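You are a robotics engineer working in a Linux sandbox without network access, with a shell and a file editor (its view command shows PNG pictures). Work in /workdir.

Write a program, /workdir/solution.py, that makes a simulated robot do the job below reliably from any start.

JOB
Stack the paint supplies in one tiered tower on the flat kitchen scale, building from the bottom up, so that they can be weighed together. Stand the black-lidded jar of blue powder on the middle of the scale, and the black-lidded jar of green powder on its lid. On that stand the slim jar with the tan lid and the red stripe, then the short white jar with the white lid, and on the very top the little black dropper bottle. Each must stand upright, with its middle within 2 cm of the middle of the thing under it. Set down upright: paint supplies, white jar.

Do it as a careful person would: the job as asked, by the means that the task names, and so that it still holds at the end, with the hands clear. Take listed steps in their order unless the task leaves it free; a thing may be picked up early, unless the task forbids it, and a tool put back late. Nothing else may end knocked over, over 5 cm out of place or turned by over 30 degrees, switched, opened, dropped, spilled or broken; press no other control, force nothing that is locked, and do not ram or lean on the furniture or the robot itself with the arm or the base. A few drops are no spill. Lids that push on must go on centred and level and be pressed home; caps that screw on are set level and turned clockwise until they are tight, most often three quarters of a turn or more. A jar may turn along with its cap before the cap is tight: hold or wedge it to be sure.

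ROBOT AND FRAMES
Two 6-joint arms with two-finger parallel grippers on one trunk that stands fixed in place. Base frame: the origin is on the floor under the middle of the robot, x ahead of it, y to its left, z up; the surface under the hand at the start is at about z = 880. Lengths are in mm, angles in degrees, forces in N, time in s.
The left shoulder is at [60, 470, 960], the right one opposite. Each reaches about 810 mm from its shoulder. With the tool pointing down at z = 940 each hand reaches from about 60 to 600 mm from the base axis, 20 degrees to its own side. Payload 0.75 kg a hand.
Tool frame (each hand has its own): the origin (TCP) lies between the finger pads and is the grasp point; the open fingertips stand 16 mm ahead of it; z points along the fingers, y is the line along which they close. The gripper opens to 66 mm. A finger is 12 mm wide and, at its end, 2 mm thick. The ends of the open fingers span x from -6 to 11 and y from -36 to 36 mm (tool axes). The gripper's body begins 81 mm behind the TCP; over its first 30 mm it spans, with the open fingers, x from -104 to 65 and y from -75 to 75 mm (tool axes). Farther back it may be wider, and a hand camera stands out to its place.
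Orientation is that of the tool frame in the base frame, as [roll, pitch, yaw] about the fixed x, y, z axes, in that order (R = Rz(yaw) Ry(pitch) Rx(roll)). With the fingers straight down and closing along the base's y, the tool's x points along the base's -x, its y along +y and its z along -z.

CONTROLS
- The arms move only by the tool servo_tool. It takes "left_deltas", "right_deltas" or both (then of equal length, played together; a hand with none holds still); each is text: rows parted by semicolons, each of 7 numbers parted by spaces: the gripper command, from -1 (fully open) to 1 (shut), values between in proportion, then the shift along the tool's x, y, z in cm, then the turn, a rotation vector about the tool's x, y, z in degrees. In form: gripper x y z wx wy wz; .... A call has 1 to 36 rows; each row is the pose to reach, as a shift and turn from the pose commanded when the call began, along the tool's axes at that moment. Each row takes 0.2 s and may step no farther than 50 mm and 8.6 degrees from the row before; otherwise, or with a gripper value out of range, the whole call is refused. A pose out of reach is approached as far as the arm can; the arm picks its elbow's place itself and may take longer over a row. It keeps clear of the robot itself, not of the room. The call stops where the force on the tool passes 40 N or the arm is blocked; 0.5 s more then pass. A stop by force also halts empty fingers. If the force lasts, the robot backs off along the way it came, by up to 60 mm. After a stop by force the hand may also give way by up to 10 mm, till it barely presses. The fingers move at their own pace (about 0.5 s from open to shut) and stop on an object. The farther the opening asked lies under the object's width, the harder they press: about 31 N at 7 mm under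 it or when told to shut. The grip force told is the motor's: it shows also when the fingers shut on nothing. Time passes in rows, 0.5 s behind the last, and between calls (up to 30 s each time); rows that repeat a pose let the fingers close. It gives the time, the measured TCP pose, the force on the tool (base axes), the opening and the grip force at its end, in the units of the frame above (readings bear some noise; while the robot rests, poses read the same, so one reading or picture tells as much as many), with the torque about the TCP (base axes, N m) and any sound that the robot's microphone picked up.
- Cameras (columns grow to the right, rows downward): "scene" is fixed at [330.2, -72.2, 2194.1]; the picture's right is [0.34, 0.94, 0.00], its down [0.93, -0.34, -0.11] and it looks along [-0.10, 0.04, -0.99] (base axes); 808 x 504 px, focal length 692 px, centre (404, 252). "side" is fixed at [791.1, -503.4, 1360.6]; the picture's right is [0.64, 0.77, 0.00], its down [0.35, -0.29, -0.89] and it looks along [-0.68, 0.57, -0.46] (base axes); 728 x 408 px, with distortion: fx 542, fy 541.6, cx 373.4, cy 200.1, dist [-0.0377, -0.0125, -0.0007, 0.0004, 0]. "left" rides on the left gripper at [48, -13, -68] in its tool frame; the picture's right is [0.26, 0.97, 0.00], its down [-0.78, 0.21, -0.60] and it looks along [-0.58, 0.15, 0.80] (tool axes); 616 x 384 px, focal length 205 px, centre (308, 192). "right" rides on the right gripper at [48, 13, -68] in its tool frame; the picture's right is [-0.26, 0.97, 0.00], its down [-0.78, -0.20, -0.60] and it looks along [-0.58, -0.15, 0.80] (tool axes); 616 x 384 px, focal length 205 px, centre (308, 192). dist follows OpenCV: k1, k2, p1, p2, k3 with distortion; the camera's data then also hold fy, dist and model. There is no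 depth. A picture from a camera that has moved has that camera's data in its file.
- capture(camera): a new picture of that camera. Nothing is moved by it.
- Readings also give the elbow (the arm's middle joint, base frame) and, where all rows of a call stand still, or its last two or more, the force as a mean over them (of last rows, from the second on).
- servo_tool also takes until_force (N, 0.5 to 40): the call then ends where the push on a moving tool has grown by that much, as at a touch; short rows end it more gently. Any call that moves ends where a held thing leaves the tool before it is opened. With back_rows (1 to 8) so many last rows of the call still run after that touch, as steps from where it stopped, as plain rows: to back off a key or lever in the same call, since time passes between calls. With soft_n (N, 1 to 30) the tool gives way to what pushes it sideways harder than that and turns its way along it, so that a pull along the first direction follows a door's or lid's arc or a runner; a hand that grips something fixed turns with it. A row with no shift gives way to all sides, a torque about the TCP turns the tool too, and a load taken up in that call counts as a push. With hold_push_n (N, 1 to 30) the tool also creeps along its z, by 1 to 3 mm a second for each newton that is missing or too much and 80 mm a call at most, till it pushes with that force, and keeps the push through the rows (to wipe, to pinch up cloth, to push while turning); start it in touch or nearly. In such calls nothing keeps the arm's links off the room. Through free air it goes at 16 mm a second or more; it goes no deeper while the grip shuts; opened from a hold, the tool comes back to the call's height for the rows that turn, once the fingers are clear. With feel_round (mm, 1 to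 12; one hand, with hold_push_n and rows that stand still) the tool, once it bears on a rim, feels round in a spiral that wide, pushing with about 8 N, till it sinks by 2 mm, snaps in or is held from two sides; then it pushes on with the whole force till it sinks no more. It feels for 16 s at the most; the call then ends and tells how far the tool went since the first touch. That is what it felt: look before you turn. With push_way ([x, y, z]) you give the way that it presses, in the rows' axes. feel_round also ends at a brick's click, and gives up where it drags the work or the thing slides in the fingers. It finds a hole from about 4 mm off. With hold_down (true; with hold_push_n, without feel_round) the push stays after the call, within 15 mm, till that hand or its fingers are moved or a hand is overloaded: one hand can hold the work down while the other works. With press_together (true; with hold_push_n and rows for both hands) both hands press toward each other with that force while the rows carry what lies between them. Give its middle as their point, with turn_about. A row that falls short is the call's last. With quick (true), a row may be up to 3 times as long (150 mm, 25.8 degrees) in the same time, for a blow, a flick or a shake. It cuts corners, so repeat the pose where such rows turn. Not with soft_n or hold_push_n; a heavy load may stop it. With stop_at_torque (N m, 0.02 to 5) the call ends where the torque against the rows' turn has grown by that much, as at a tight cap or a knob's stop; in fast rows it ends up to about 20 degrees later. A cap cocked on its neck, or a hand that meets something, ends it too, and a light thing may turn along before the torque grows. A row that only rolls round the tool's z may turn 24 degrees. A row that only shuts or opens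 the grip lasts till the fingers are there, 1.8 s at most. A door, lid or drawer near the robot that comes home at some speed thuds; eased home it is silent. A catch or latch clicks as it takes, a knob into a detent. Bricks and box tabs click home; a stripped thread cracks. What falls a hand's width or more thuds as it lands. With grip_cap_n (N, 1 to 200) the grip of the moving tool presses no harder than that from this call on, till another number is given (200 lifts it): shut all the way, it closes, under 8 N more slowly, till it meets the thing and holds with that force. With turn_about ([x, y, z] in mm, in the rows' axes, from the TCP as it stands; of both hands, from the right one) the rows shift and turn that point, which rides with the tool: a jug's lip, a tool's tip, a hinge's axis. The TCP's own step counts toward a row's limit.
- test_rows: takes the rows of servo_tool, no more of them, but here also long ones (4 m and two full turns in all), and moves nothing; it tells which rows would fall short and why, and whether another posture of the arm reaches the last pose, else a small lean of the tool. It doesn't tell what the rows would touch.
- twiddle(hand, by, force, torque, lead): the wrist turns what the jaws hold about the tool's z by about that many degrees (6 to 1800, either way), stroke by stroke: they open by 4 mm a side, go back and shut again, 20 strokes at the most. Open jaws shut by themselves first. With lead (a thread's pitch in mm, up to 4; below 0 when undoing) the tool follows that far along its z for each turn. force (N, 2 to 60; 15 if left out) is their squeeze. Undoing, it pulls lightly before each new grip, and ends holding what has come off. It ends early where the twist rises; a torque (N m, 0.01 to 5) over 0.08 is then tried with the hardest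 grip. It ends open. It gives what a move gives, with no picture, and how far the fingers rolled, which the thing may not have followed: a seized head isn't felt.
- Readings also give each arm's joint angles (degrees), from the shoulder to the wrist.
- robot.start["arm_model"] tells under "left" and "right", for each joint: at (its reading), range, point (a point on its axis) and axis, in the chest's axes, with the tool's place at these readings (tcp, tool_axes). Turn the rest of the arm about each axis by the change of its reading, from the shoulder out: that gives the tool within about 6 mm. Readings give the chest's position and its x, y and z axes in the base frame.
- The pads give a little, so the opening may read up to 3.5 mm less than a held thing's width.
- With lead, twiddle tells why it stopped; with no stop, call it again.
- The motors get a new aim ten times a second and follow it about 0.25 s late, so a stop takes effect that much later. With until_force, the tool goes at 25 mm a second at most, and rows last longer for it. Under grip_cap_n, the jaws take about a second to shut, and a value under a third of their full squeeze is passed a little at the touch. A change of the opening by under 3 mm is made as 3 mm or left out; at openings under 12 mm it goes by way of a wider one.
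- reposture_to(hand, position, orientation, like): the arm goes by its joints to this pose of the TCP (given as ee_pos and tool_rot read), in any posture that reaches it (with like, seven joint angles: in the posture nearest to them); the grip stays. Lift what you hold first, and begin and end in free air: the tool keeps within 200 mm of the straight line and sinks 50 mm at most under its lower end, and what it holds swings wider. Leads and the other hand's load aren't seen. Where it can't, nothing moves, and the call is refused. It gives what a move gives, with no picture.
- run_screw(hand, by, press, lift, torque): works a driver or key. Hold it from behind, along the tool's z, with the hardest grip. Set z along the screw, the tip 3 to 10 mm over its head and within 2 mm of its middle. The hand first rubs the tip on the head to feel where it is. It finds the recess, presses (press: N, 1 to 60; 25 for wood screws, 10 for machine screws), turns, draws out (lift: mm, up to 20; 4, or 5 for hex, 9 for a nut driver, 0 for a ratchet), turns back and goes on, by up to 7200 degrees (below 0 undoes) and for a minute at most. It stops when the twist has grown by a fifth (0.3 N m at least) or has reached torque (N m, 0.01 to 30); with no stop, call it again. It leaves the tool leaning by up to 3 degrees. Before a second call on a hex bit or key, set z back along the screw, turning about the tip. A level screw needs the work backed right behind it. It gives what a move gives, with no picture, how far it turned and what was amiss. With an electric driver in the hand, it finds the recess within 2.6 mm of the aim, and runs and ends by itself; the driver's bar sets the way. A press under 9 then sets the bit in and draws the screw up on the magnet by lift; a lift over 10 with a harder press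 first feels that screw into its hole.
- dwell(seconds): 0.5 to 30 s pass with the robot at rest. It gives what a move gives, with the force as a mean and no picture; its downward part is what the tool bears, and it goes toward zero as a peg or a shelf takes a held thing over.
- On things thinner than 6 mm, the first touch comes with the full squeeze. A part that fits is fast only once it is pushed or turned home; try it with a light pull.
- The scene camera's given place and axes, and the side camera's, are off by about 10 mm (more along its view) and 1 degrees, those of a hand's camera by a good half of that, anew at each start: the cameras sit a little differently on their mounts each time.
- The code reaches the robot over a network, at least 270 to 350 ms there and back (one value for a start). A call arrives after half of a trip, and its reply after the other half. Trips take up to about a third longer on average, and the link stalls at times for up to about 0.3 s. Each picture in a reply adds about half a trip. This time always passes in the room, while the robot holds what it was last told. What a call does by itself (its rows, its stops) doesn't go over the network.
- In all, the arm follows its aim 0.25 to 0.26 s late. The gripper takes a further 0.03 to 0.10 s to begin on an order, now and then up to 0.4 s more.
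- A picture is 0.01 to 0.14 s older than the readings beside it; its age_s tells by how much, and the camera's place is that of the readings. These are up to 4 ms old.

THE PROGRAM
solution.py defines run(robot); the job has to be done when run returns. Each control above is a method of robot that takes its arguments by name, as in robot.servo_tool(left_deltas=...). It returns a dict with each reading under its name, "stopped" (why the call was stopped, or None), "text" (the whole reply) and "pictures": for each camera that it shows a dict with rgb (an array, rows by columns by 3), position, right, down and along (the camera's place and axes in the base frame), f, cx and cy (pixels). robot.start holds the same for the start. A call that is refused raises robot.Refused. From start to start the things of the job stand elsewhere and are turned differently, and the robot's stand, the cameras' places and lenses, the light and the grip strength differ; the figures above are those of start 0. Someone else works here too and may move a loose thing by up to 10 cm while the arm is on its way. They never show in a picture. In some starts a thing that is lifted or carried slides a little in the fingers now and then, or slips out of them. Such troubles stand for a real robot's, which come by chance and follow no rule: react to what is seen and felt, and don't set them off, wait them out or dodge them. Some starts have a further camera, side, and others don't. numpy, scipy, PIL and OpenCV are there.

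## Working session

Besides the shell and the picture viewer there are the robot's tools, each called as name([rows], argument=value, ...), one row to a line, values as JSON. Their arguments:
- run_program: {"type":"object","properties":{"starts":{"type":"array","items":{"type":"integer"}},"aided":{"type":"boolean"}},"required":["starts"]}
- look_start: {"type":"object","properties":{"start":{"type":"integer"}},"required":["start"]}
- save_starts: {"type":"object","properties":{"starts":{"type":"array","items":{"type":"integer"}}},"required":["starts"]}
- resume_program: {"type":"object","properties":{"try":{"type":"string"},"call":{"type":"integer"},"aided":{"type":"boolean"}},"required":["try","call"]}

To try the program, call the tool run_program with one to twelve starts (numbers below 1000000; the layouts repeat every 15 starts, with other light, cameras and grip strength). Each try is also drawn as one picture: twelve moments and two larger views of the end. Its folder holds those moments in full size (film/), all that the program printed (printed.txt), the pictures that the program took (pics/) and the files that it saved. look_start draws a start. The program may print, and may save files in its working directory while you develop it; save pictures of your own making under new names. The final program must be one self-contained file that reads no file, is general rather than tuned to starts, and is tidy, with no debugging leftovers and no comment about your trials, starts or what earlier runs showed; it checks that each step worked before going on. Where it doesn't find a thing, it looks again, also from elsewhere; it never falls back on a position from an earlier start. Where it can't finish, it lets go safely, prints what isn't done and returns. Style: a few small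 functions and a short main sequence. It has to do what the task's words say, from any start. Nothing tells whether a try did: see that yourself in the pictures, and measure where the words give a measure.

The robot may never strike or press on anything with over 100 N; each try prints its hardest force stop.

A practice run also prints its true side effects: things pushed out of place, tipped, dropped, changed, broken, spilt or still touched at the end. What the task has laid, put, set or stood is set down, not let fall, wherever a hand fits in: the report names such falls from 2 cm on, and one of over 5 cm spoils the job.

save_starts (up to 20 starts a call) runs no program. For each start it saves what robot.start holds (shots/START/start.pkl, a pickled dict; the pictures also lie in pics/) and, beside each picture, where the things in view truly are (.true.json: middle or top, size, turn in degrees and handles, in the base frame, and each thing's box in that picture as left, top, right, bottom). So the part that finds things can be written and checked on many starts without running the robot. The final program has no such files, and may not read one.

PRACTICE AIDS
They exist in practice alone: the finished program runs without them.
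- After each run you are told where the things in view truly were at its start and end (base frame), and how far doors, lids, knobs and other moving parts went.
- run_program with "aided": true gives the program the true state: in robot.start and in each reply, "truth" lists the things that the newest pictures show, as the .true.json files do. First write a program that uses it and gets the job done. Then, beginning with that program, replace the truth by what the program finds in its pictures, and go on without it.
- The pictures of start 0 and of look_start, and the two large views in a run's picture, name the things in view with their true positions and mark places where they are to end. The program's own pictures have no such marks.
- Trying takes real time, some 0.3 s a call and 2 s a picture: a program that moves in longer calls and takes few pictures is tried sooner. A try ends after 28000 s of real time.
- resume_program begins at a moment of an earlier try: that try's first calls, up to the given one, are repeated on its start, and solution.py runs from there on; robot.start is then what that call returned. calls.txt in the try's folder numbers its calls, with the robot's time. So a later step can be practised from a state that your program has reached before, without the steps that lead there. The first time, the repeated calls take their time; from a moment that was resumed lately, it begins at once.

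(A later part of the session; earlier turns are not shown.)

```bash
cd /workdir; mkdir -p dev; cat > dev/truth_table.py <<'E'
import pickle, json, glob, sys
import numpy as np
for s in range(20):
    d=pickle.load(open(f'shots/{s}/start.pkl','rb'))
    things={}
    for f in glob.glob(f'shots/{s}/pics/*.true.json'):
        for t in json.load(open(f))['things']:
            things[(t['name'],tuple(t['centre']))]=t
    print('== start',s, list(d['pictures']), d['left_ee_pos'], d['right_ee_pos'], d['chest position'], d['chest axes'][0])
    for c,p in d['pictures'].items():
        if c in('scene','side'): print('   cam',c,p['position'],p['along'],p['f'],p['rgb'].shape, p.get('dist'))
    for k,t in sorted(things.items()):
        if 'size' in t: print('   ',t['name'],t['centre'],t['size'],t['yaw'],t['foot_top_z'])
E
python3 dev/truth_table.py
```

```text
== start 0 ['scene', 'right', 'left', 'side'] [265.2, 118.7, 1136.9] [309.0, -174.1, 1136.8] [0.0, 0.2, 960.2] [1.0, -0.0002, 0.0]
   cam scene [ 330.2  -72.2 2194.1] [-0.1042  0.0377 -0.9938] 692.4 (504, 808, 3) None
   cam side [ 791.1 -503.4 1360.6] [-0.6838  0.5658 -0.4608] 542.0 (408, 728, 3) [-0.0377 -0.0125 -0.0007  0.0004  0.    ]
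    dropper cap [400.0, 230.0, 928.0] [19.0, 18.0, 18.0] -90.0 [919.0, 938.0]
    gas torch [619.0, -312.0, 1109.0] [48.0, 33.0, 126.0] -75.0 [1046.0, 1172.0]
    glitter jar [460.0, 120.0, 897.0] [39.0, 39.0, 34.0] -90.0 [880.0, 914.0]
    jig [582.0, -114.0, 889.0] [54.0, 10.0, 20.0] -76.0 [878.0, 901.0]
    kitchen scale [343.0, -24.0, 889.0] [170.0, 220.0, 18.0] -105.0 [880.0, 898.0]
    lid [271.0, -280.0, 962.0] [36.0, 36.0, 9.0] 112.0 [957.0, 966.0]
    lid [292.0, 265.0, 962.0] [47.0, 47.0, 15.0] 95.0 [954.0, 969.0]
    lid [397.0, -263.0, 962.0] [47.0, 47.0, 15.0] -108.0 [954.0, 969.0]
    lid [460.0, 120.0, 913.0] [35.0, 35.0, 9.0] -90.0 [908.0, 917.0]
    pigment jar [271.0, -280.0, 921.0] [40.0, 40.0, 83.0] 112.0 [880.0, 963.0]
    powder paint jar [292.0, 265.0, 923.0] [56.0, 56.0, 86.0] 95.0 [880.0, 966.0]
    powder paint jar [397.0, -263.0, 923.0] [56.0, 56.0, 86.0] -108.0 [880.0, 966.0]
    scent dropper [400.0, 230.0, 902.0] [22.0, 22.0, 44.0] -90.0 [880.0, 924.0]
== start 1 ['scene', 'right', 'left', 'side'] [279.4, 218.8, 1137.9] [300.5, -469.8, 1158.3] [0.0, -0.0, 959.9] [1.0, 0.0, 0.0]
   cam scene [ 166.8 -365.9 1876.6] [ 0.0732  0.4449 -0.8926] 639.2 (504, 808, 3) None
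   cam side [-418.3  439.5 1331.4] [ 0.7804 -0.5095 -0.3624] 542.6 (408, 728, 3) [-0.0377 -0.0125 -0.0007  0.0004  0.    ]
    dropper cap [400.0, 330.0, 928.0] [19.0, 18.0, 18.0] -90.0 [919.0, 938.0]
    glitter jar [460.0, 220.0, 897.0] [39.0, 39.0, 34.0] -90.0 [880.0, 914.0]
    jig [532.0, -450.0, 887.0] [54.0, 10.0, 20.0] -85.0 [879.0, 896.0]
    jig [539.0, -517.0, 887.0] [54.0, 10.0, 20.0] -81.0 [879.0, 896.0]
    jig [563.0, -448.0, 887.0] [54.0, 10.0, 20.0] -89.0 [879.0, 896.0]
    kitchen scale [406.0, 15.0, 889.0] [170.0, 220.0, 18.0] -1.0 [880.0, 898.0]
    lid [249.0, -165.0, 962.0] [36.0, 36.0, 9.0] -152.0 [957.0, 966.0]
    lid [256.0, 303.0, 962.0] [47.0, 47.0, 15.0] -121.0 [954.0, 969.0]
    lid [322.0, -145.0, 962.0] [47.0, 47.0, 15.0] 9.0 [954.0, 969.0]
    lid [460.0, 220.0, 913.0] [35.0, 35.0, 9.0] -90.0 [908.0, 917.0]
    locking forceps [544.0, 92.0, 886.0] [182.0, 31.0, 5.0] -76.0 [879.0, 893.0]
    pigment jar [249.0, -165.0, 921.0] [40.0, 40.0, 83.0] -153.0 [880.0, 963.0]
    powder paint jar [256.0, 303.0, 923.0] [56.0, 56.0, 86.0] -121.0 [880.0, 966.0]
    powder paint jar [322.0, -145.0, 923.0] [56.0, 56.0, 86.0] 9.0 [880.0, 966.0]
    scent dropper [400.0, 330.0, 902.0] [22.0, 22.0, 44.0] -90.0 [880.0, 924.0]
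    teaspoon [485.0, -470.0, 887.0] [140.0, 29.0, 14.0] -82.0 [880.0, 894.0]
== start 2 ['scene', 'right', 'left', 'side'] [297.7, 193.3, 1137.4] [300.5, -470.6, 1158.4] [-0.1, 0.1, 959.8] [1.0, 0.0, 0.0]
   cam scene [ 458.1  169.1 1873.2] [-0.2043 -0.1667 -0.9646] 585.3 (504, 808, 3) None
   cam side [ 379.3  732.8 1386.8] [-0.1269 -0.8525 -0.507 ] 456.1 (408, 728, 3) [-0.0377 -0.0125 -0.0007  0.0004  0.    ]
    dropper cap [400.0, 330.0, 928.0] [19.0, 18.0, 18.0] -90.0 [919.0, 938.0]
    glitter jar [460.0, 220.0, 897.0] [39.0, 39.0, 34.0] -90.0 [880.0, 914.0]
    jig [532.0, -450.0, 887.0] [54.0, 10.0, 20.0] -85.0 [879.0, 896.0]
    jig [539.0, -517.0, 887.0] [54.0, 10.0, 20.0] -81.0 [879.0, 896.0]
    kitchen scale [380.0, 50.0, 889.0] [170.0, 220.0, 18.0] -90.0 [880.0, 898.0]
    lid [363.0, 250.0, 962.0] [47.0, 47.0, 15.0] -50.0 [954.0, 969.0]
    lid [391.0, -204.0, 962.0] [36.0, 36.0, 9.0] 88.0 [957.0, 966.0]
    lid [415.0, -91.0, 962.0] [47.0, 47.0, 15.0] -88.0 [954.0, 969.0]
    lid [460.0, 220.0, 913.0] [35.0, 35.0, 9.0] -90.0 [908.0, 917.0]
    locking forceps [544.0, 92.0, 886.0] [182.0, 31.0, 5.0] -76.0 [879.0, 893.0]
    pigment jar [391.0, -204.0, 921.0] [40.0, 40.0, 83.0] 88.0 [880.0, 963.0]
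    powder paint jar [363.0, 250.0, 923.0] [56.0, 56.0, 86.0] -50.0 [880.0, 966.0]
    powder paint jar [415.0, -91.0, 923.0] [56.0, 56.0, 86.0] -87.0 [880.0, 966.0]
    scent dropper [400.0, 330.0, 902.0] [22.0, 22.0, 44.0] -90.0 [880.0, 924.0]
    teaspoon [485.0, -470.0, 887.0] [140.0, 29.0, 14.0] -82.0 [880.0, 894.0]
== start 3 ['scene', 'right', 'left', 'side'] [272.1, 227.4, 1138.2] [300.8, -469.5, 1158.1] [0.1, 0.0, 960.0] [1.0, 0.0, 0.0]
   cam scene [ 438.  -177.7 1895.2] [-0.2329  0.2564 -0.9381] 682.5 (504, 808, 3) None
   cam side [ 636.2  682.9 1316.7] [-0.4978 -0.7527 -0.4308] 508.5 (408, 728, 3) [-0.0377 -0.0125 -0.0007  0.0004  0.    ]
    dropper cap [400.0, 330.0, 928.0] [19.0, 18.0, 18.0] -90.0 [919.0, 938.0]
    glitter jar [460.0, 220.0, 897.0] [39.0, 39.0, 34.0] -90.0 [880.0, 914.0]
    jig [532.0, -450.0, 887.0] [54.0, 10.0, 20.0] -85.0 [879.0, 896.0]
    jig [539.0, -517.0, 887.0] [54.0, 10.0, 20.0] -81.0 [879.0, 896.0]
    jig [563.0, -448.0, 887.0] [54.0, 10.0, 20.0] -89.0 [879.0, 896.0]
    kitchen scale [380.0, 50.0, 889.0] [170.0, 220.0, 18.0] -90.0 [880.0, 898.0]
    lid [259.0, -109.0, 962.0] [36.0, 36.0, 9.0] -100.0 [957.0, 966.0]
    lid [306.0, 321.0, 962.0] [47.0, 47.0, 15.0] 59.0 [954.0, 969.0]
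    lid [379.0, -96.0, 962.0] [47.0, 47.0, 15.0] -94.0 [954.0, 969.0]
    lid [460.0, 220.0, 913.0] [35.0, 35.0, 9.0] -90.0 [908.0, 917.0]
    pigment jar [259.0, -109.0, 921.0] [40.0, 40.0, 83.0] -100.0 [880.0, 963.0]
    powder paint jar [306.0, 321.0, 923.0] [56.0, 56.0, 86.0] 59.0 [880.0, 966.0]
    powder paint jar [379.0, -96.0, 923.0] [56.0, 56.0, 86.0] -94.0 [880.0, 966.0]
    scent dropper [400.0, 330.0, 902.0] [22.0, 22.0, 44.0] -90.0 [880.0, 924.0]
    teaspoon [485.0, -470.0, 887.0] [140.0, 29.0, 14.0] -82.0 [880.0, 894.0]
== start 4 ['scene', 'right', 'left', 'side'] [283.7, 64.2, 1136.3] [311.7, -168.1, 1137.6] [-0.1, 0.1, 959.9] [1.0, -0.0002, 0.0]
   cam scene [ -22.8   95.5 2168.6] [ 0.18   -0.1379 -0.9739] 692.4 (504, 808, 3) None
   cam side [ 644.6 -711.4 1368.6] [-0.5196  0.7293 -0.4451] 542.6 (408, 728, 3) [-0.0377 -0.0125 -0.0007  0.0004  0.    ]
    dropper cap [400.0, 230.0, 928.0] [19.0, 18.0, 18.0] -90.0 [919.0, 938.0]
    gas torch [619.0, -312.0, 1109.0] [48.0, 33.0, 126.0] -75.0 [1046.0, 1172.0]
    glitter jar [460.0, 120.0, 897.0] [39.0, 39.0, 34.0] -90.0 [880.0, 914.0]
    kitchen scale [380.0, -50.0, 889.0] [170.0, 220.0, 18.0] -90.0 [880.0, 898.0]
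    lid [241.0, 123.0, 962.0] [47.0, 47.0, 15.0] 7.0 [954.0, 969.0]
    lid [263.0, -377.0, 962.0] [36.0, 36.0, 9.0] -143.0 [957.0, 966.0]
    lid [354.0, -187.0, 962.0] [47.0, 47.0, 15.0] 126.0 [954.0, 969.0]
    lid [460.0, 120.0, 913.0] [35.0, 35.0, 9.0] -90.0 [908.0, 917.0]
    locking forceps [544.0, -8.0, 886.0] [182.0, 31.0, 5.0] -76.0 [879.0, 893.0]
    pigment jar [263.0, -377.0, 921.0] [40.0, 40.0, 83.0] -143.0 [880.0, 963.0]
    powder paint jar [241.0, 123.0, 923.0] [56.0, 56.0, 86.0] 7.0 [880.0, 966.0]
    powder paint jar [354.0, -187.0, 923.0] [56.0, 56.0, 86.0] 126.0 [880.0, 966.0]
    scent dropper [400.0, 230.0, 902.0] [22.0, 22.0, 44.0] -90.0 [880.0, 924.0]
== start 5 ['scene', 'right', 'left', 'side'] [263.0, 123.7, 1137.0] [276.1, -90.7, 1135.8] [-0.1, -0.1, 960.1] [1.0, 0.0, 0.0]
   cam scene [ 400.9   47.3 1820.3] [-0.1741 -0.0481 -0.9835] 604.4 (504, 808, 3) None
   cam side [  191.7 -1047.8  1390.9] [ 0.1454  0.9357 -0.3213] 542.6 (408, 728, 3) [-0.0377 -0.0125 -0.0007  0.0004  0.    ]
    dropper cap [400.0, 280.0, 928.0] [19.0, 18.0, 18.0] -90.0 [919.0, 938.0]
    gas torch [619.0, -262.0, 1109.0] [48.0, 33.0, 126.0] -75.0 [1046.0, 1172.0]
    glitter jar [460.0, 170.0, 897.0] [39.0, 39.0, 34.0] -90.0 [880.0, 914.0]
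    kitchen scale [364.0, -8.0, 889.0] [170.0, 220.0, 18.0] 89.0 [880.0, 898.0]
    lid [335.0, -220.0, 962.0] [36.0, 36.0, 9.0] -170.0 [957.0, 966.0]
    lid [336.0, 262.0, 962.0] [47.0, 47.0, 15.0] 176.0 [954.0, 969.0]
    lid [424.0, -168.0, 962.0] [47.0, 47.0, 15.0] -165.0 [954.0, 969.0]
    lid [460.0, 170.0, 913.0] [35.0, 35.0, 9.0] -90.0 [908.0, 917.0]
    locking forceps [544.0, 42.0, 886.0] [182.0, 31.0, 5.0] -76.0 [879.0, 893.0]
    pigment jar [335.0, -220.0, 921.0] [40.0, 40.0, 83.0] -170.0 [880.0, 963.0]
    powder paint jar [336.0, 262.0, 923.0] [56.0, 56.0, 86.0] 176.0 [880.0, 966.0]
    powder paint jar [424.0, -168.0, 923.0] [56.0, 56.0, 86.0] -165.0 [880.0, 966.0]
    scent dropper [400.0, 280.0, 902.0] [22.0, 22.0, 44.0] -90.0 [880.0, 924.0]
== start 6 ['scene', 'right', 'left', 'side'] [258.8, 131.8, 1137.1] [263.2, -121.9, 1136.6] [0.1, -0.1, 960.0] [1.0, 0.0, 0.0]
   cam scene [ 455.6  209.5 1807.4] [-0.216  -0.255  -0.9425] 541.4 (504, 808, 3) None
   cam side [ 692.6 -964.9 1464.9] [-0.3861  0.833  -0.3962] 542.6 (408, 728, 3) [-0.0377 -0.0125 -0.0007  0.0004  0.    ]
    dropper cap [400.0, 280.0, 928.0] [19.0, 18.0, 18.0] -90.0 [919.0, 938.0]
    gas torch [619.0, -262.0, 1109.0] [48.0, 33.0, 126.0] -75.0 [1046.0, 1172.0]
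    glitter jar [460.0, 170.0, 897.0] [39.0, 39.0, 34.0] -90.0 [880.0, 914.0]
    kitchen scale [323.0, -56.0, 889.0] [170.0, 220.0, 18.0] -88.0 [880.0, 898.0]
    lid [276.0, 182.0, 962.0] [47.0, 47.0, 15.0] 6.0 [954.0, 969.0]
    lid [346.0, -218.0, 962.0] [36.0, 36.0, 9.0] -48.0 [957.0, 966.0]
    lid [460.0, 170.0, 913.0] [35.0, 35.0, 9.0] -90.0 [908.0, 917.0]
    lid [477.0, -202.0, 962.0] [47.0, 47.0, 15.0] -71.0 [954.0, 969.0]
    locking forceps [544.0, 42.0, 886.0] [182.0, 31.0, 5.0] -76.0 [879.0, 893.0]
    pigment jar [346.0, -218.0, 921.0] [40.0, 40.0, 83.0] -48.0 [880.0, 963.0]
    powder paint jar [276.0, 182.0, 923.0] [56.0, 56.0, 86.0] 6.0 [880.0, 966.0]
    powder paint jar [477.0, -202.0, 923.0] [56.0, 56.0, 86.0] -71.0 [880.0, 966.0]
    scent dropper [400.0, 280.0, 902.0] [22.0, 22.0, 44.0] -90.0 [880.0, 924.0]
== start 7 ['scene', 'right', 'left', 'side'] [277.8, 84.4, 1136.3] [311.1, -169.7, 1137.3] [-0.0, -0.1, 960.1] [1.0, 0.0, 0.0]
   cam scene [ 278.5 -152.3 1848.6] [ 0.1302  0.0872 -0.9876] 418.9 (504, 808, 3) None
   cam side [  580.9 -1063.1  1501.8] [-0.2459  0.8755 -0.4161] 542.6 (408, 728, 3) [-0.0377 -0.0125 -0.0007  0.0004  0.    ]
    dropper cap [500.0, 280.0, 928.0] [19.0, 18.0, 18.0] -90.0 [919.0, 938.0]
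    gas torch [719.0, -262.0, 1109.0] [48.0, 33.0, 126.0] -75.0 [1046.0, 1172.0]
    glitter jar [560.0, 170.0, 897.0] [39.0, 39.0, 34.0] -90.0 [880.0, 914.0]
    kitchen scale [447.0, -19.0, 889.0] [170.0, 220.0, 18.0] 23.0 [880.0, 898.0]
    lid [364.0, -303.0, 962.0] [36.0, 36.0, 9.0] 72.0 [957.0, 966.0]
    lid [411.0, 259.0, 962.0] [47.0, 47.0, 15.0] 90.0 [954.0, 969.0]
    lid [464.0, -274.0, 962.0] [47.0, 47.0, 15.0] 117.0 [954.0, 969.0]
    lid [560.0, 170.0, 913.0] [35.0, 35.0, 9.0] -90.0 [908.0, 917.0]
    locking forceps [644.0, 42.0, 886.0] [182.0, 31.0, 5.0] -76.0 [879.0, 893.0]
    pigment jar [364.0, -303.0, 921.0] [40.0, 40.0, 83.0] 72.0 [880.0, 963.0]
    powder paint jar [411.0, 259.0, 923.0] [56.0, 56.0, 86.0] 90.0 [880.0, 966.0]
    powder paint jar [464.0, -274.0, 923.0] [56.0, 56.0, 86.0] 117.0 [880.0, 966.0]
    scent dropper [500.0, 280.0, 902.0] [22.0, 22.0, 44.0] -90.0 [880.0, 924.0]
== start 8 ['scene', 'right', 'left', 'side'] [305.5, 180.7, 1137.1] [275.1, -92.3, 1136.6] [0.1, -0.1, 959.9] [1.0, -0.0002, 0.0]
   cam scene [ 529.3  390.8 2115.9] [-0.2078 -0.2959 -0.9323] 692.4 (504, 808, 3) None
   cam side [ 561.3 -702.8 1282.4] [-0.3457  0.8708 -0.3496] 542.6 (408, 728, 3) [-0.0377 -0.0125 -0.0007  0.0004  0.    ]
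    bead string [535.0, 331.0, 888.0] [8.0, 49.0, 8.0] -89.0 [884.0, 892.0]
    bead string [535.0, 335.0, 896.0] [8.0, 49.0, 8.0] -89.0 [892.0, 900.0]
    dropper cap [400.0, 280.0, 928.0] [19.0, 18.0, 18.0] -90.0 [919.0, 938.0]
    glitter jar [460.0, 170.0, 897.0] [39.0, 39.0, 34.0] -90.0 [880.0, 914.0]
    kitchen scale [380.0, 0.0, 889.0] [170.0, 220.0, 18.0] -90.0 [880.0, 898.0]
    lid [276.0, 233.0, 962.0] [47.0, 47.0, 15.0] -40.0 [954.0, 969.0]
    lid [401.0, -148.0, 962.0] [36.0, 36.0, 9.0] -152.0 [957.0, 966.0]
    lid [460.0, 170.0, 913.0] [35.0, 35.0, 9.0] -90.0 [908.0, 917.0]
    lid [469.0, -228.0, 962.0] [47.0, 47.0, 15.0] -15.0 [954.0, 969.0]
    locking forceps [544.0, 42.0, 886.0] [182.0, 31.0, 5.0] -76.0 [879.0, 893.0]
    pigment jar [401.0, -148.0, 921.0] [40.0, 40.0, 83.0] -152.0 [880.0, 963.0]
    powder paint jar [276.0, 233.0, 923.0] [56.0, 56.0, 86.0] -40.0 [880.0, 966.0]
    powder paint jar [469.0, -228.0, 923.0] [56.0, 56.0, 86.0] -15.0 [880.0, 966.0]
    scent dropper [400.0, 280.0, 902.0] [22.0, 22.0, 44.0] -90.0 [880.0, 924.0]
== start 9 ['scene', 'right', 'left', 'side'] [265.0, 120.0, 1136.9] [258.6, -131.1, 1137.3] [0.0, 0.1, 959.9] [1.0, -0.0002, 0.0]
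   cam scene [ 529.7   33.7 1824.1] [-0.3011 -0.0628 -0.9515] 692.4 (504, 808, 3) None
   cam side [ 392.1  781.7 1209.9] [-0.245  -0.9354 -0.2549] 542.6 (408, 728, 3) [-0.0377 -0.0125 -0.0007  0.0004  0.    ]
    bead string [535.0, 285.0, 896.0] [8.0, 49.0, 8.0] -89.0 [892.0, 900.0]
    dropper cap [400.0, 230.0, 928.0] [19.0, 18.0, 18.0] -90.0 [919.0, 938.0]
    glitter jar [460.0, 120.0, 897.0] [39.0, 39.0, 34.0] -90.0 [880.0, 914.0]
    kitchen scale [374.0, -78.0, 889.0] [170.0, 220.0, 18.0] 89.0 [880.0, 898.0]
    lid [271.0, 255.0, 962.0] [47.0, 47.0, 15.0] -73.0 [954.0, 969.0]
    lid [318.0, -290.0, 962.0] [36.0, 36.0, 9.0] -91.0 [957.0, 966.0]
    lid [460.0, 120.0, 913.0] [35.0, 35.0, 9.0] -90.0 [908.0, 917.0]
    lid [479.0, -251.0, 962.0] [47.0, 47.0, 15.0] 157.0 [954.0, 969.0]
    locking forceps [544.0, -8.0, 886.0] [182.0, 31.0, 5.0] -76.0 [879.0, 893.0]
    pigment jar [318.0, -290.0, 921.0] [40.0, 40.0, 83.0] -91.0 [880.0, 963.0]
    powder paint jar [271.0, 255.0, 923.0] [56.0, 56.0, 86.0] -73.0 [880.0, 966.0]
    powder paint jar [479.0, -251.0, 923.0] [56.0, 56.0, 86.0] 157.0 [880.0, 966.0]
    scent dropper [400.0, 230.0, 902.0] [22.0, 22.0, 44.0] -90.0 [880.0, 924.0]
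== start 10 ['scene', 'right', 'left', 'side'] [290.8, 203.5, 1138.1] [300.4, -470.4, 1158.4] [-0.0, 0.1, 960.1] [1.0, 0.0, 0.0]
   cam scene [ 340.6   47.7 2278.8] [-0.0789  0.021  -0.9967] 692.4 (504, 808, 3) None
   cam side [ 706.8 -743.3 1355.8] [-0.5271  0.7758 -0.3468] 542.6 (408, 728, 3) [-0.0377 -0.0125 -0.0007  0.0004  0.    ]
    dropper cap [400.0, 330.0, 928.0] [19.0, 18.0, 18.0] -90.0 [919.0, 938.0]
    glitter jar [460.0, 220.0, 897.0] [39.0, 39.0, 34.0] -90.0 [880.0, 914.0]
    jig [532.0, -450.0, 887.0] [54.0, 10.0, 20.0] -85.0 [879.0, 896.0]
    jig [539.0, -517.0, 887.0] [54.0, 10.0, 20.0] -81.0 [879.0, 896.0]
    kitchen scale [290.0, 64.0, 889.0] [170.0, 220.0, 18.0] -98.0 [880.0, 898.0]
    lid [313.0, -120.0, 962.0] [36.0, 36.0, 9.0] 92.0 [957.0, 966.0]
    lid [317.0, 362.0, 962.0] [47.0, 47.0, 15.0] -73.0 [954.0, 969.0]
    lid [386.0, -154.0, 962.0] [47.0, 47.0, 15.0] -44.0 [954.0, 969.0]
    lid [460.0, 220.0, 913.0] [35.0, 35.0, 9.0] -90.0 [908.0, 917.0]
    locking forceps [544.0, 92.0, 886.0] [182.0, 31.0, 5.0] -76.0 [879.0, 893.0]
    pigment jar [313.0, -120.0, 921.0] [40.0, 40.0, 83.0] 91.0 [880.0, 963.0]
    powder paint jar [317.0, 362.0, 923.0] [56.0, 56.0, 86.0] -73.0 [880.0, 966.0]
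    powder paint jar [386.0, -154.0, 923.0] [56.0, 56.0, 86.0] -43.0 [880.0, 966.0]
    scent dropper [400.0, 330.0, 902.0] [22.0, 22.0, 44.0] -90.0 [880.0, 924.0]
    teaspoon [485.0, -470.0, 887.0] [140.0, 29.0, 14.0] -82.0 [880.0, 894.0]
== start 11 ['scene', 'right', 'left', 'side'] [308.2, 174.8, 1137.5] [300.7, -470.0, 1157.8] [-0.0, -0.1, 960.1] [1.0, 0.0, 0.0]
   cam scene [ 488.7   97.2 1901.5] [-0.2536 -0.0528 -0.9659] 692.4 (504, 808, 3) None
   cam side [ 244.7  818.4 1283.2] [ 0.0201 -0.9291 -0.3693] 542.6 (408, 728, 3) [-0.0377 -0.0125 -0.0007  0.0004  0.    ]
    dropper cap [400.0, 330.0, 928.0] [19.0, 18.0, 18.0] -90.0 [919.0, 938.0]
    glitter jar [460.0, 220.0, 897.0] [39.0, 39.0, 34.0] -90.0 [880.0, 914.0]
    jig [532.0, -450.0, 887.0] [54.0, 10.0, 20.0] -85.0 [879.0, 896.0]
    kitchen scale [380.0, 50.0, 889.0] [170.0, 220.0, 18.0] -90.0 [880.0, 898.0]
    lid [323.0, 368.0, 962.0] [47.0, 47.0, 15.0] 105.0 [954.0, 969.0]
    lid [353.0, -248.0, 962.0] [36.0, 36.0, 9.0] -92.0 [957.0, 966.0]
    lid [418.0, -136.0, 962.0] [47.0, 47.0, 15.0] -59.0 [954.0, 969.0]
    lid [460.0, 220.0, 913.0] [35.0, 35.0, 9.0] -90.0 [908.0, 917.0]
    locking forceps [544.0, 92.0, 886.0] [182.0, 31.0, 5.0] -76.0 [879.0, 893.0]
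    pigment jar [353.0, -248.0, 921.0] [40.0, 40.0, 83.0] -92.0 [880.0, 963.0]
    powder paint jar [323.0, 368.0, 923.0] [56.0, 56.0, 86.0] 105.0 [880.0, 966.0]
    powder paint jar [418.0, -136.0, 923.0] [56.0, 56.0, 86.0] -58.0 [880.0, 966.0]
    scent dropper [400.0, 330.0, 902.0] [22.0, 22.0, 44.0] -90.0 [880.0, 924.0]
    teaspoon [485.0, -470.0, 887.0] [140.0, 29.0, 14.0] -82.0 [880.0, 894.0]
== start 12 ['scene', 'right', 'left', 'side'] [301.6, 186.3, 1136.9] [300.4, -470.0, 1158.4] [-0.1, 0.0, 960.1] [1.0, 0.0, 0.0]
   cam scene [ 215.3  223.  1889.4] [ 0.1134 -0.1757 -0.9779] 538.9 (504, 808, 3) None
   cam side [ 768.6 1014.9 1544.5] [-0.3997 -0.7962 -0.4543] 542.6 (408, 728, 3) [-0.0377 -0.0125 -0.0007  0.0004  0.    ]
    bronze powder box lid [350.0, -750.0, 881.0] [99.0, 74.0, 3.0] -90.0 [880.0, 883.0]
    dropper cap [450.0, 330.0, 928.0] [19.0, 18.0, 18.0] -90.0 [919.0, 938.0]
    glitter jar [510.0, 220.0, 897.0] [39.0, 39.0, 34.0] -90.0 [880.0, 914.0]
    jig [582.0, -450.0, 887.0] [54.0, 10.0, 20.0] -85.0 [879.0, 896.0]
    kitchen scale [417.0, 37.0, 889.0] [170.0, 220.0, 18.0] -103.0 [880.0, 898.0]
    lid [382.0, -164.0, 962.0] [36.0, 36.0, 9.0] -92.0 [957.0, 966.0]
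    lid [387.0, 363.0, 962.0] [47.0, 47.0, 15.0] -49.0 [954.0, 969.0]
    lid [494.0, -135.0, 962.0] [47.0, 47.0, 15.0] 70.0 [954.0, 969.0]
    lid [510.0, 220.0, 913.0] [35.0, 35.0, 9.0] -90.0 [908.0, 917.0]
    locking forceps [594.0, 92.0, 886.0] [182.0, 31.0, 5.0] -76.0 [879.0, 893.0]
    pigment jar [382.0, -164.0, 921.0] [40.0, 40.0, 83.0] -92.0 [880.0, 963.0]
    powder paint jar [387.0, 363.0, 923.0] [56.0, 56.0, 86.0] -49.0 [880.0, 966.0]
    powder paint jar [494.0, -135.0, 923.0] [56.0, 56.0, 86.0] 70.0 [880.0, 966.0]
    scent dropper [450.0, 330.0, 902.0] [22.0, 22.0, 44.0] -90.0 [880.0, 924.0]
    teaspoon [535.0, -470.0, 887.0] [140.0, 29.0, 14.0] -82.0 [880.0, 894.0]
== start 13 ['scene', 'right', 'left', 'side'] [270.9, 105.9, 1137.1] [272.8, -99.5, 1136.8] [-0.1, -0.1, 960.0] [1.0, -0.0002, 0.0]
   cam scene [ 181.4   55.3 2182. ] [ 0.038  -0.0588 -0.9975] 692.4 (504, 808, 3) None
   cam side [ 186.  -759.4 1236.5] [ 0.1375  0.9479 -0.2875] 542.6 (408, 728, 3) [-0.0377 -0.0125 -0.0007  0.0004  0.    ]
    dropper cap [400.0, 280.0, 928.0] [19.0, 18.0, 18.0] -90.0 [919.0, 938.0]
    gas torch [619.0, -262.0, 1109.0] [48.0, 33.0, 126.0] -75.0 [1046.0, 1172.0]
    glitter jar [460.0, 170.0, 897.0] [39.0, 39.0, 34.0] -90.0 [880.0, 914.0]
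    kitchen scale [341.0, -37.0, 889.0] [170.0, 220.0, 18.0] 89.0 [880.0, 898.0]
    lid [331.0, 239.0, 962.0] [47.0, 47.0, 15.0] 35.0 [954.0, 969.0]
    lid [335.0, -270.0, 962.0] [36.0, 36.0, 9.0] 171.0 [957.0, 966.0]
    lid [383.0, -187.0, 962.0] [47.0, 47.0, 15.0] 9.0 [954.0, 969.0]
    lid [460.0, 170.0, 913.0] [35.0, 35.0, 9.0] -90.0 [908.0, 917.0]
    locking forceps [544.0, 42.0, 886.0] [182.0, 31.0, 5.0] -76.0 [879.0, 893.0]
    pigment jar [335.0, -270.0, 921.0] [40.0, 40.0, 83.0] 171.0 [880.0, 963.0]
    powder paint jar [331.0, 239.0, 923.0] [56.0, 56.0, 86.0] 35.0 [880.0, 966.0]
    powder paint jar [383.0, -187.0, 923.0] [56.0, 56.0, 86.0] 9.0 [880.0, 966.0]
    scent dropper [400.0, 280.0, 902.0] [22.0, 22.0, 44.0] -90.0 [880.0, 924.0]
== start 14 ['scene', 'right', 'left', 'side'] [265.6, 117.0, 1136.4] [307.3, -176.9, 1137.6] [0.2, 0.1, 960.1] [1.0, 0.0, 0.0]
   cam scene [ 532.7  -60.2 1775. ] [-0.3636  0.0538 -0.93  ] 564.5 (504, 808, 3) None
   cam side [-312.6 -515.4 1286.4] [ 0.7162  0.6324 -0.2951] 542.6 (408, 728, 3) [-0.0377 -0.0125 -0.0007  0.0004  0.    ]
    dropper cap [400.0, 230.0, 928.0] [19.0, 18.0, 18.0] -90.0 [919.0, 938.0]
    gas torch [619.0, -312.0, 1109.0] [48.0, 33.0, 126.0] -75.0 [1046.0, 1172.0]
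    glitter jar [460.0, 120.0, 897.0] [39.0, 39.0, 34.0] -90.0 [880.0, 914.0]
    jig [582.0, -114.0, 889.0] [54.0, 10.0, 20.0] -76.0 [878.0, 901.0]
    kitchen scale [403.0, -61.0, 889.0] [170.0, 220.0, 18.0] 178.0 [880.0, 898.0]
    lid [242.0, 108.0, 962.0] [47.0, 47.0, 15.0] -145.0 [954.0, 969.0]
    lid [262.0, -183.0, 962.0] [36.0, 36.0, 9.0] 46.0 [957.0, 966.0]
    lid [416.0, -238.0, 962.0] [47.0, 47.0, 15.0] 53.0 [954.0, 969.0]
    lid [460.0, 120.0, 913.0] [35.0, 35.0, 9.0] -90.0 [908.0, 917.0]
    pigment jar [262.0, -183.0, 921.0] [40.0, 40.0, 83.0] 45.0 [880.0, 963.0]
    powder paint jar [242.0, 108.0, 923.0] [56.0, 56.0, 86.0] -144.0 [880.0, 966.0]
    powder paint jar [416.0, -238.0, 923.0] [56.0, 56.0, 86.0] 53.0 [880.0, 966.0]
    scent dropper [400.0, 230.0, 902.0] [22.0, 22.0, 44.0] -90.0 [880.0, 924.0]
== start 15 ['scene', 'right', 'left', 'side'] [267.6, 113.2, 1136.5] [309.1, -173.7, 1137.0] [-0.0, 0.1, 959.9] [1.0, -0.0002, 0.0]
   cam scene [ 276.4  260.8 1802.7] [-0.0729 -0.3238 -0.9433] 519.2 (504, 808, 3) None
   cam side [ 633.8 -663.3 1288.7] [-0.5273  0.765  -0.3698] 542.6 (408, 728, 3) [-0.0377 -0.0125 -0.0007  0.0004  0.    ]
    dropper cap [400.0, 230.0, 928.0] [19.0, 18.0, 18.0] -90.0 [919.0, 938.0]
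    gas torch [619.0, -312.0, 1109.0] [48.0, 33.0, 126.0] -75.0 [1046.0, 1172.0]
    glitter jar [460.0, 120.0, 897.0] [39.0, 39.0, 34.0] -90.0 [880.0, 914.0]
    jig [582.0, -114.0, 889.0] [54.0, 10.0, 20.0] -76.0 [878.0, 901.0]
    kitchen scale [343.0, -24.0, 889.0] [170.0, 220.0, 18.0] -105.0 [880.0, 898.0]
    lid [271.0, -280.0, 962.0] [36.0, 36.0, 9.0] 112.0 [957.0, 966.0]
    lid [292.0, 265.0, 962.0] [47.0, 47.0, 15.0] 95.0 [954.0, 969.0]
    lid [397.0, -263.0, 962.0] [47.0, 47.0, 15.0] -108.0 [954.0, 969.0]
    lid [460.0, 120.0, 913.0] [35.0, 35.0, 9.0] -90.0 [908.0, 917.0]
    pigment jar [271.0, -280.0, 921.0] [40.0, 40.0, 83.0] 112.0 [880.0, 963.0]
    powder paint jar [292.0, 265.0, 923.0] [56.0, 56.0, 86.0] 95.0 [880.0, 966.0]
    powder paint jar [397.0, -263.0, 923.0] [56.0, 56.0, 86.0] -108.0 [880.0, 966.0]
    scent dropper [400.0, 230.0, 902.0] [22.0, 22.0, 44.0] -90.0 [880.0, 924.0]
== start 16 ['scene', 'right', 'left', 'side'] [301.7, 186.7, 1137.2] [300.7, -470.0, 1158.4] [0.1, -0.1, 960.1] [1.0, 0.0, 0.0]
   cam scene [ 323.3 -292.6 1900.5] [-0.1206  0.3628 -0.924 ] 692.4 (504, 808, 3) None
   cam side [ 236.1  797.8 1236.8] [ 0.0708 -0.9455 -0.3178] 542.6 (408, 728, 3) [-0.0377 -0.0125 -0.0007  0.0004  0.    ]
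    dropper cap [400.0, 330.0, 928.0] [19.0, 18.0, 18.0] -90.0 [919.0, 938.0]
    glitter jar [460.0, 220.0, 897.0] [39.0, 39.0, 34.0] -90.0 [880.0, 914.0]
    jig [532.0, -450.0, 887.0] [54.0, 10.0, 20.0] -85.0 [879.0, 896.0]
    jig [539.0, -517.0, 887.0] [54.0, 10.0, 20.0] -81.0 [879.0, 896.0]
    kitchen scale [406.0, 15.0, 889.0] [170.0, 220.0, 18.0] -1.0 [880.0, 898.0]
    lid [249.0, -165.0, 962.0] [36.0, 36.0, 9.0] -152.0 [957.0, 966.0]
    lid [256.0, 303.0, 962.0] [47.0, 47.0, 15.0] -121.0 [954.0, 969.0]
    lid [322.0, -145.0, 962.0] [47.0, 47.0, 15.0] 9.0 [954.0, 969.0]
    lid [460.0, 220.0, 913.0] [35.0, 35.0, 9.0] -90.0 [908.0, 917.0]
    locking forceps [544.0, 92.0, 886.0] [182.0, 31.0, 5.0] -76.0 [879.0, 893.0]
    pigment jar [249.0, -165.0, 921.0] [40.0, 40.0, 83.0] -153.0 [880.0, 963.0]
    powder paint jar [256.0, 303.0, 923.0] [56.0, 56.0, 86.0] -121.0 [880.0, 966.0]
    powder paint jar [322.0, -145.0, 923.0] [56.0, 56.0, 86.0] 9.0 [880.0, 966.0]
    scent dropper [400.0, 330.0, 902.0] [22.0, 22.0, 44.0] -90.0 [880.0, 924.0]
    teaspoon [485.0, -470.0, 887.0] [140.0, 29.0, 14.0] -82.0 [880.0, 894.0]
== start 17 ['scene', 'right', 'left', 'side'] [288.2, 207.0, 1137.3] [281.0, -73.9, 1136.0] [-0.0, 0.1, 960.0] [1.0, 0.0, 0.0]
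   cam scene [ 605.7   85.1 1770.3] [-0.349  -0.0815 -0.9336] 692.4 (504, 808, 3) None
   cam side [ 778.6  994.4 1443.9] [-0.4355 -0.809  -0.3948] 542.6 (408, 728, 3) [-0.0377 -0.0125 -0.0007  0.0004  0.    ]
    dropper cap [400.0, 330.0, 928.0] [19.0, 18.0, 18.0] -90.0 [919.0, 938.0]
    gas torch [619.0, -212.0, 1109.0] [48.0, 33.0, 126.0] -75.0 [1046.0, 1172.0]
    glitter jar [460.0, 220.0, 897.0] [39.0, 39.0, 34.0] -90.0 [880.0, 914.0]
    kitchen scale [380.0, 50.0, 889.0] [170.0, 220.0, 18.0] -90.0 [880.0, 898.0]
    lid [363.0, 250.0, 962.0] [47.0, 47.0, 15.0] -50.0 [954.0, 969.0]
    lid [391.0, -204.0, 962.0] [36.0, 36.0, 9.0] 88.0 [957.0, 966.0]
    lid [415.0, -91.0, 962.0] [47.0, 47.0, 15.0] -88.0 [954.0, 969.0]
    lid [460.0, 220.0, 913.0] [35.0, 35.0, 9.0] -90.0 [908.0, 917.0]
    locking forceps [544.0, 92.0, 886.0] [182.0, 31.0, 5.0] -76.0 [879.0, 893.0]
    pigment jar [391.0, -204.0, 921.0] [40.0, 40.0, 83.0] 88.0 [880.0, 963.0]
    powder paint jar [363.0, 250.0, 923.0] [56.0, 56.0, 86.0] -50.0 [880.0, 966.0]
    powder paint jar [415.0, -91.0, 923.0] [56.0, 56.0, 86.0] -87.0 [880.0, 966.0]
    scent dropper [400.0, 330.0, 902.0] [22.0, 22.0, 44.0] -90.0 [880.0, 924.0]
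== start 18 ['scene', 'right', 'left', 'side'] [291.3, 202.6, 1137.7] [300.6, -469.5, 1158.0] [-0.1, -0.0, 959.8] [1.0, 0.0, 0.0]
   cam scene [ 341.1  154.4 1893.5] [-0.1408 -0.1042 -0.9845] 529.7 (504, 808, 3) None
   cam side [ 276.9  788.  1273.2] [-0.0215 -0.927  -0.3745] 535.2 (408, 728, 3) [-0.0377 -0.0125 -0.0007  0.0004  0.    ]
    dropper cap [400.0, 330.0, 928.0] [19.0, 18.0, 18.0] -90.0 [919.0, 938.0]
    glitter jar [460.0, 220.0, 897.0] [39.0, 39.0, 34.0] -90.0 [880.0, 914.0]
    jig [532.0, -450.0, 887.0] [54.0, 10.0, 20.0] -85.0 [879.0, 896.0]
    jig [539.0, -517.0, 887.0] [54.0, 10.0, 20.0] -81.0 [879.0, 896.0]
    kitchen scale [380.0, 50.0, 889.0] [170.0, 220.0, 18.0] -90.0 [880.0, 898.0]
    lid [259.0, -109.0, 962.0] [36.0, 36.0, 9.0] -100.0 [957.0, 966.0]
    lid [306.0, 321.0, 962.0] [47.0, 47.0, 15.0] 59.0 [954.0, 969.0]
    lid [379.0, -96.0, 962.0] [47.0, 47.0, 15.0] -94.0 [954.0, 969.0]
    lid [460.0, 220.0, 913.0] [35.0, 35.0, 9.0] -90.0 [908.0, 917.0]
    locking forceps [544.0, 92.0, 886.0] [182.0, 31.0, 5.0] -76.0 [879.0, 893.0]
    pigment jar [259.0, -109.0, 921.0] [40.0, 40.0, 83.0] -100.0 [880.0, 963.0]
    powder paint jar [306.0, 321.0, 923.0] [56.0, 56.0, 86.0] 59.0 [880.0, 966.0]
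    powder paint jar [379.0, -96.0, 923.0] [56.0, 56.0, 86.0] -94.0 [880.0, 966.0]
    scent dropper [400.0, 330.0, 902.0] [22.0, 22.0, 44.0] -90.0 [880.0, 924.0]
    teaspoon [485.0, -470.0, 887.0] [140.0, 29.0, 14.0] -82.0 [880.0, 894.0]
== start 19 ['scene', 'right', 'left', 'side'] [279.1, 81.7, 1136.7] [297.1, -193.5, 1137.5] [0.2, -0.1, 960.0] [1.0, 0.0, 0.0]
   cam scene [ 109.6  178.1 1809. ] [ 0.1415 -0.2447 -0.9592] 573.0 (504, 808, 3) None
   cam side [ 506.3  992.9 1404.2] [-0.1669 -0.9074 -0.3856] 542.6 (408, 728, 3) [-0.0377 -0.0125 -0.0007  0.0004  0.    ]
    dropper cap [400.0, 230.0, 928.0] [19.0, 18.0, 18.0] -90.0 [919.0, 938.0]
    gas torch [619.0, -312.0, 1109.0] [48.0, 33.0, 126.0] -75.0 [1046.0, 1172.0]
    glitter jar [460.0, 120.0, 897.0] [39.0, 39.0, 34.0] -90.0 [880.0, 914.0]
    kitchen scale [380.0, -50.0, 889.0] [170.0, 220.0, 18.0] -90.0 [880.0, 898.0]
    lid [241.0, 123.0, 962.0] [47.0, 47.0, 15.0] 7.0 [954.0, 969.0]
    lid [263.0, -377.0, 962.0] [36.0, 36.0, 9.0] -143.0 [957.0, 966.0]
    lid [354.0, -187.0, 962.0] [47.0, 47.0, 15.0] 126.0 [954.0, 969.0]
    lid [460.0, 120.0, 913.0] [35.0, 35.0, 9.0] -90.0 [908.0, 917.0]
    locking forceps [544.0, -8.0, 886.0] [182.0, 31.0, 5.0] -76.0 [879.0, 893.0]
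    pigment jar [263.0, -377.0, 921.0] [40.0, 40.0, 83.0] -143.0 [880.0, 963.0]
    powder paint jar [241.0, 123.0, 923.0] [56.0, 56.0, 86.0] 7.0 [880.0, 966.0]
    powder paint jar [354.0, -187.0, 923.0] [56.0, 56.0, 86.0] 126.0 [880.0, 966.0]
    scent dropper [400.0, 230.0, 902.0] [22.0, 22.0, 44.0] -90.0 [880.0, 924.0]
```

```bash
cd /workdir; cat > dev/mont.py <<'E'
import sys, cv2, numpy as np
def mont(files,cols,out,scale=1.0):
    ims=[cv2.imread(f) for f in files]
    h=max(i.shape[0] for i in ims if i is not None); w=max(i.shape[1] for i in ims if i is not None)
    rows=(len(ims)+cols-1)//cols
    M=np.zeros((rows*h,cols*w,3),np.uint8)
    for k,i in enumerate(ims):
        if i is None: continue
        i=i.copy()
        cv2.putText(i,files[k].replace('shots/','').replace('pics/','')[-34:],(4,14),cv2.FONT_HERSHEY_SIMPLEX,0.5,(0,255,255),1)
        M[k//cols*h:k//cols*h+i.shape[0],k%cols*w:k%cols*w+i.shape[1]]=i
    if scale!=1: M=cv2.resize(M,None,fx=scale,fy=scale,interpolation=cv2.INTER_AREA if scale<1 else cv2.INTER_CUBIC)
    cv2.imwrite(out,M)
if __name__=='__main__':
    mont(sys.argv[4:],int(sys.argv[2]),sys.argv[1],float(sys.argv[3]))
E
python3 dev/mont.py dev/m1.png 2 1 shots/{0,1,2,3,4,5}/pics/000_scene.png
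python3 dev/mont.py dev/m2.png 2 1 shots/{6,7,8,9,10,11}/pics/000_scene.png
python3 dev/mont.py dev/m3.png 2 1 shots/{12,13,14,15,16,17}/pics/000_scene.png
```

```text
(no output)
```

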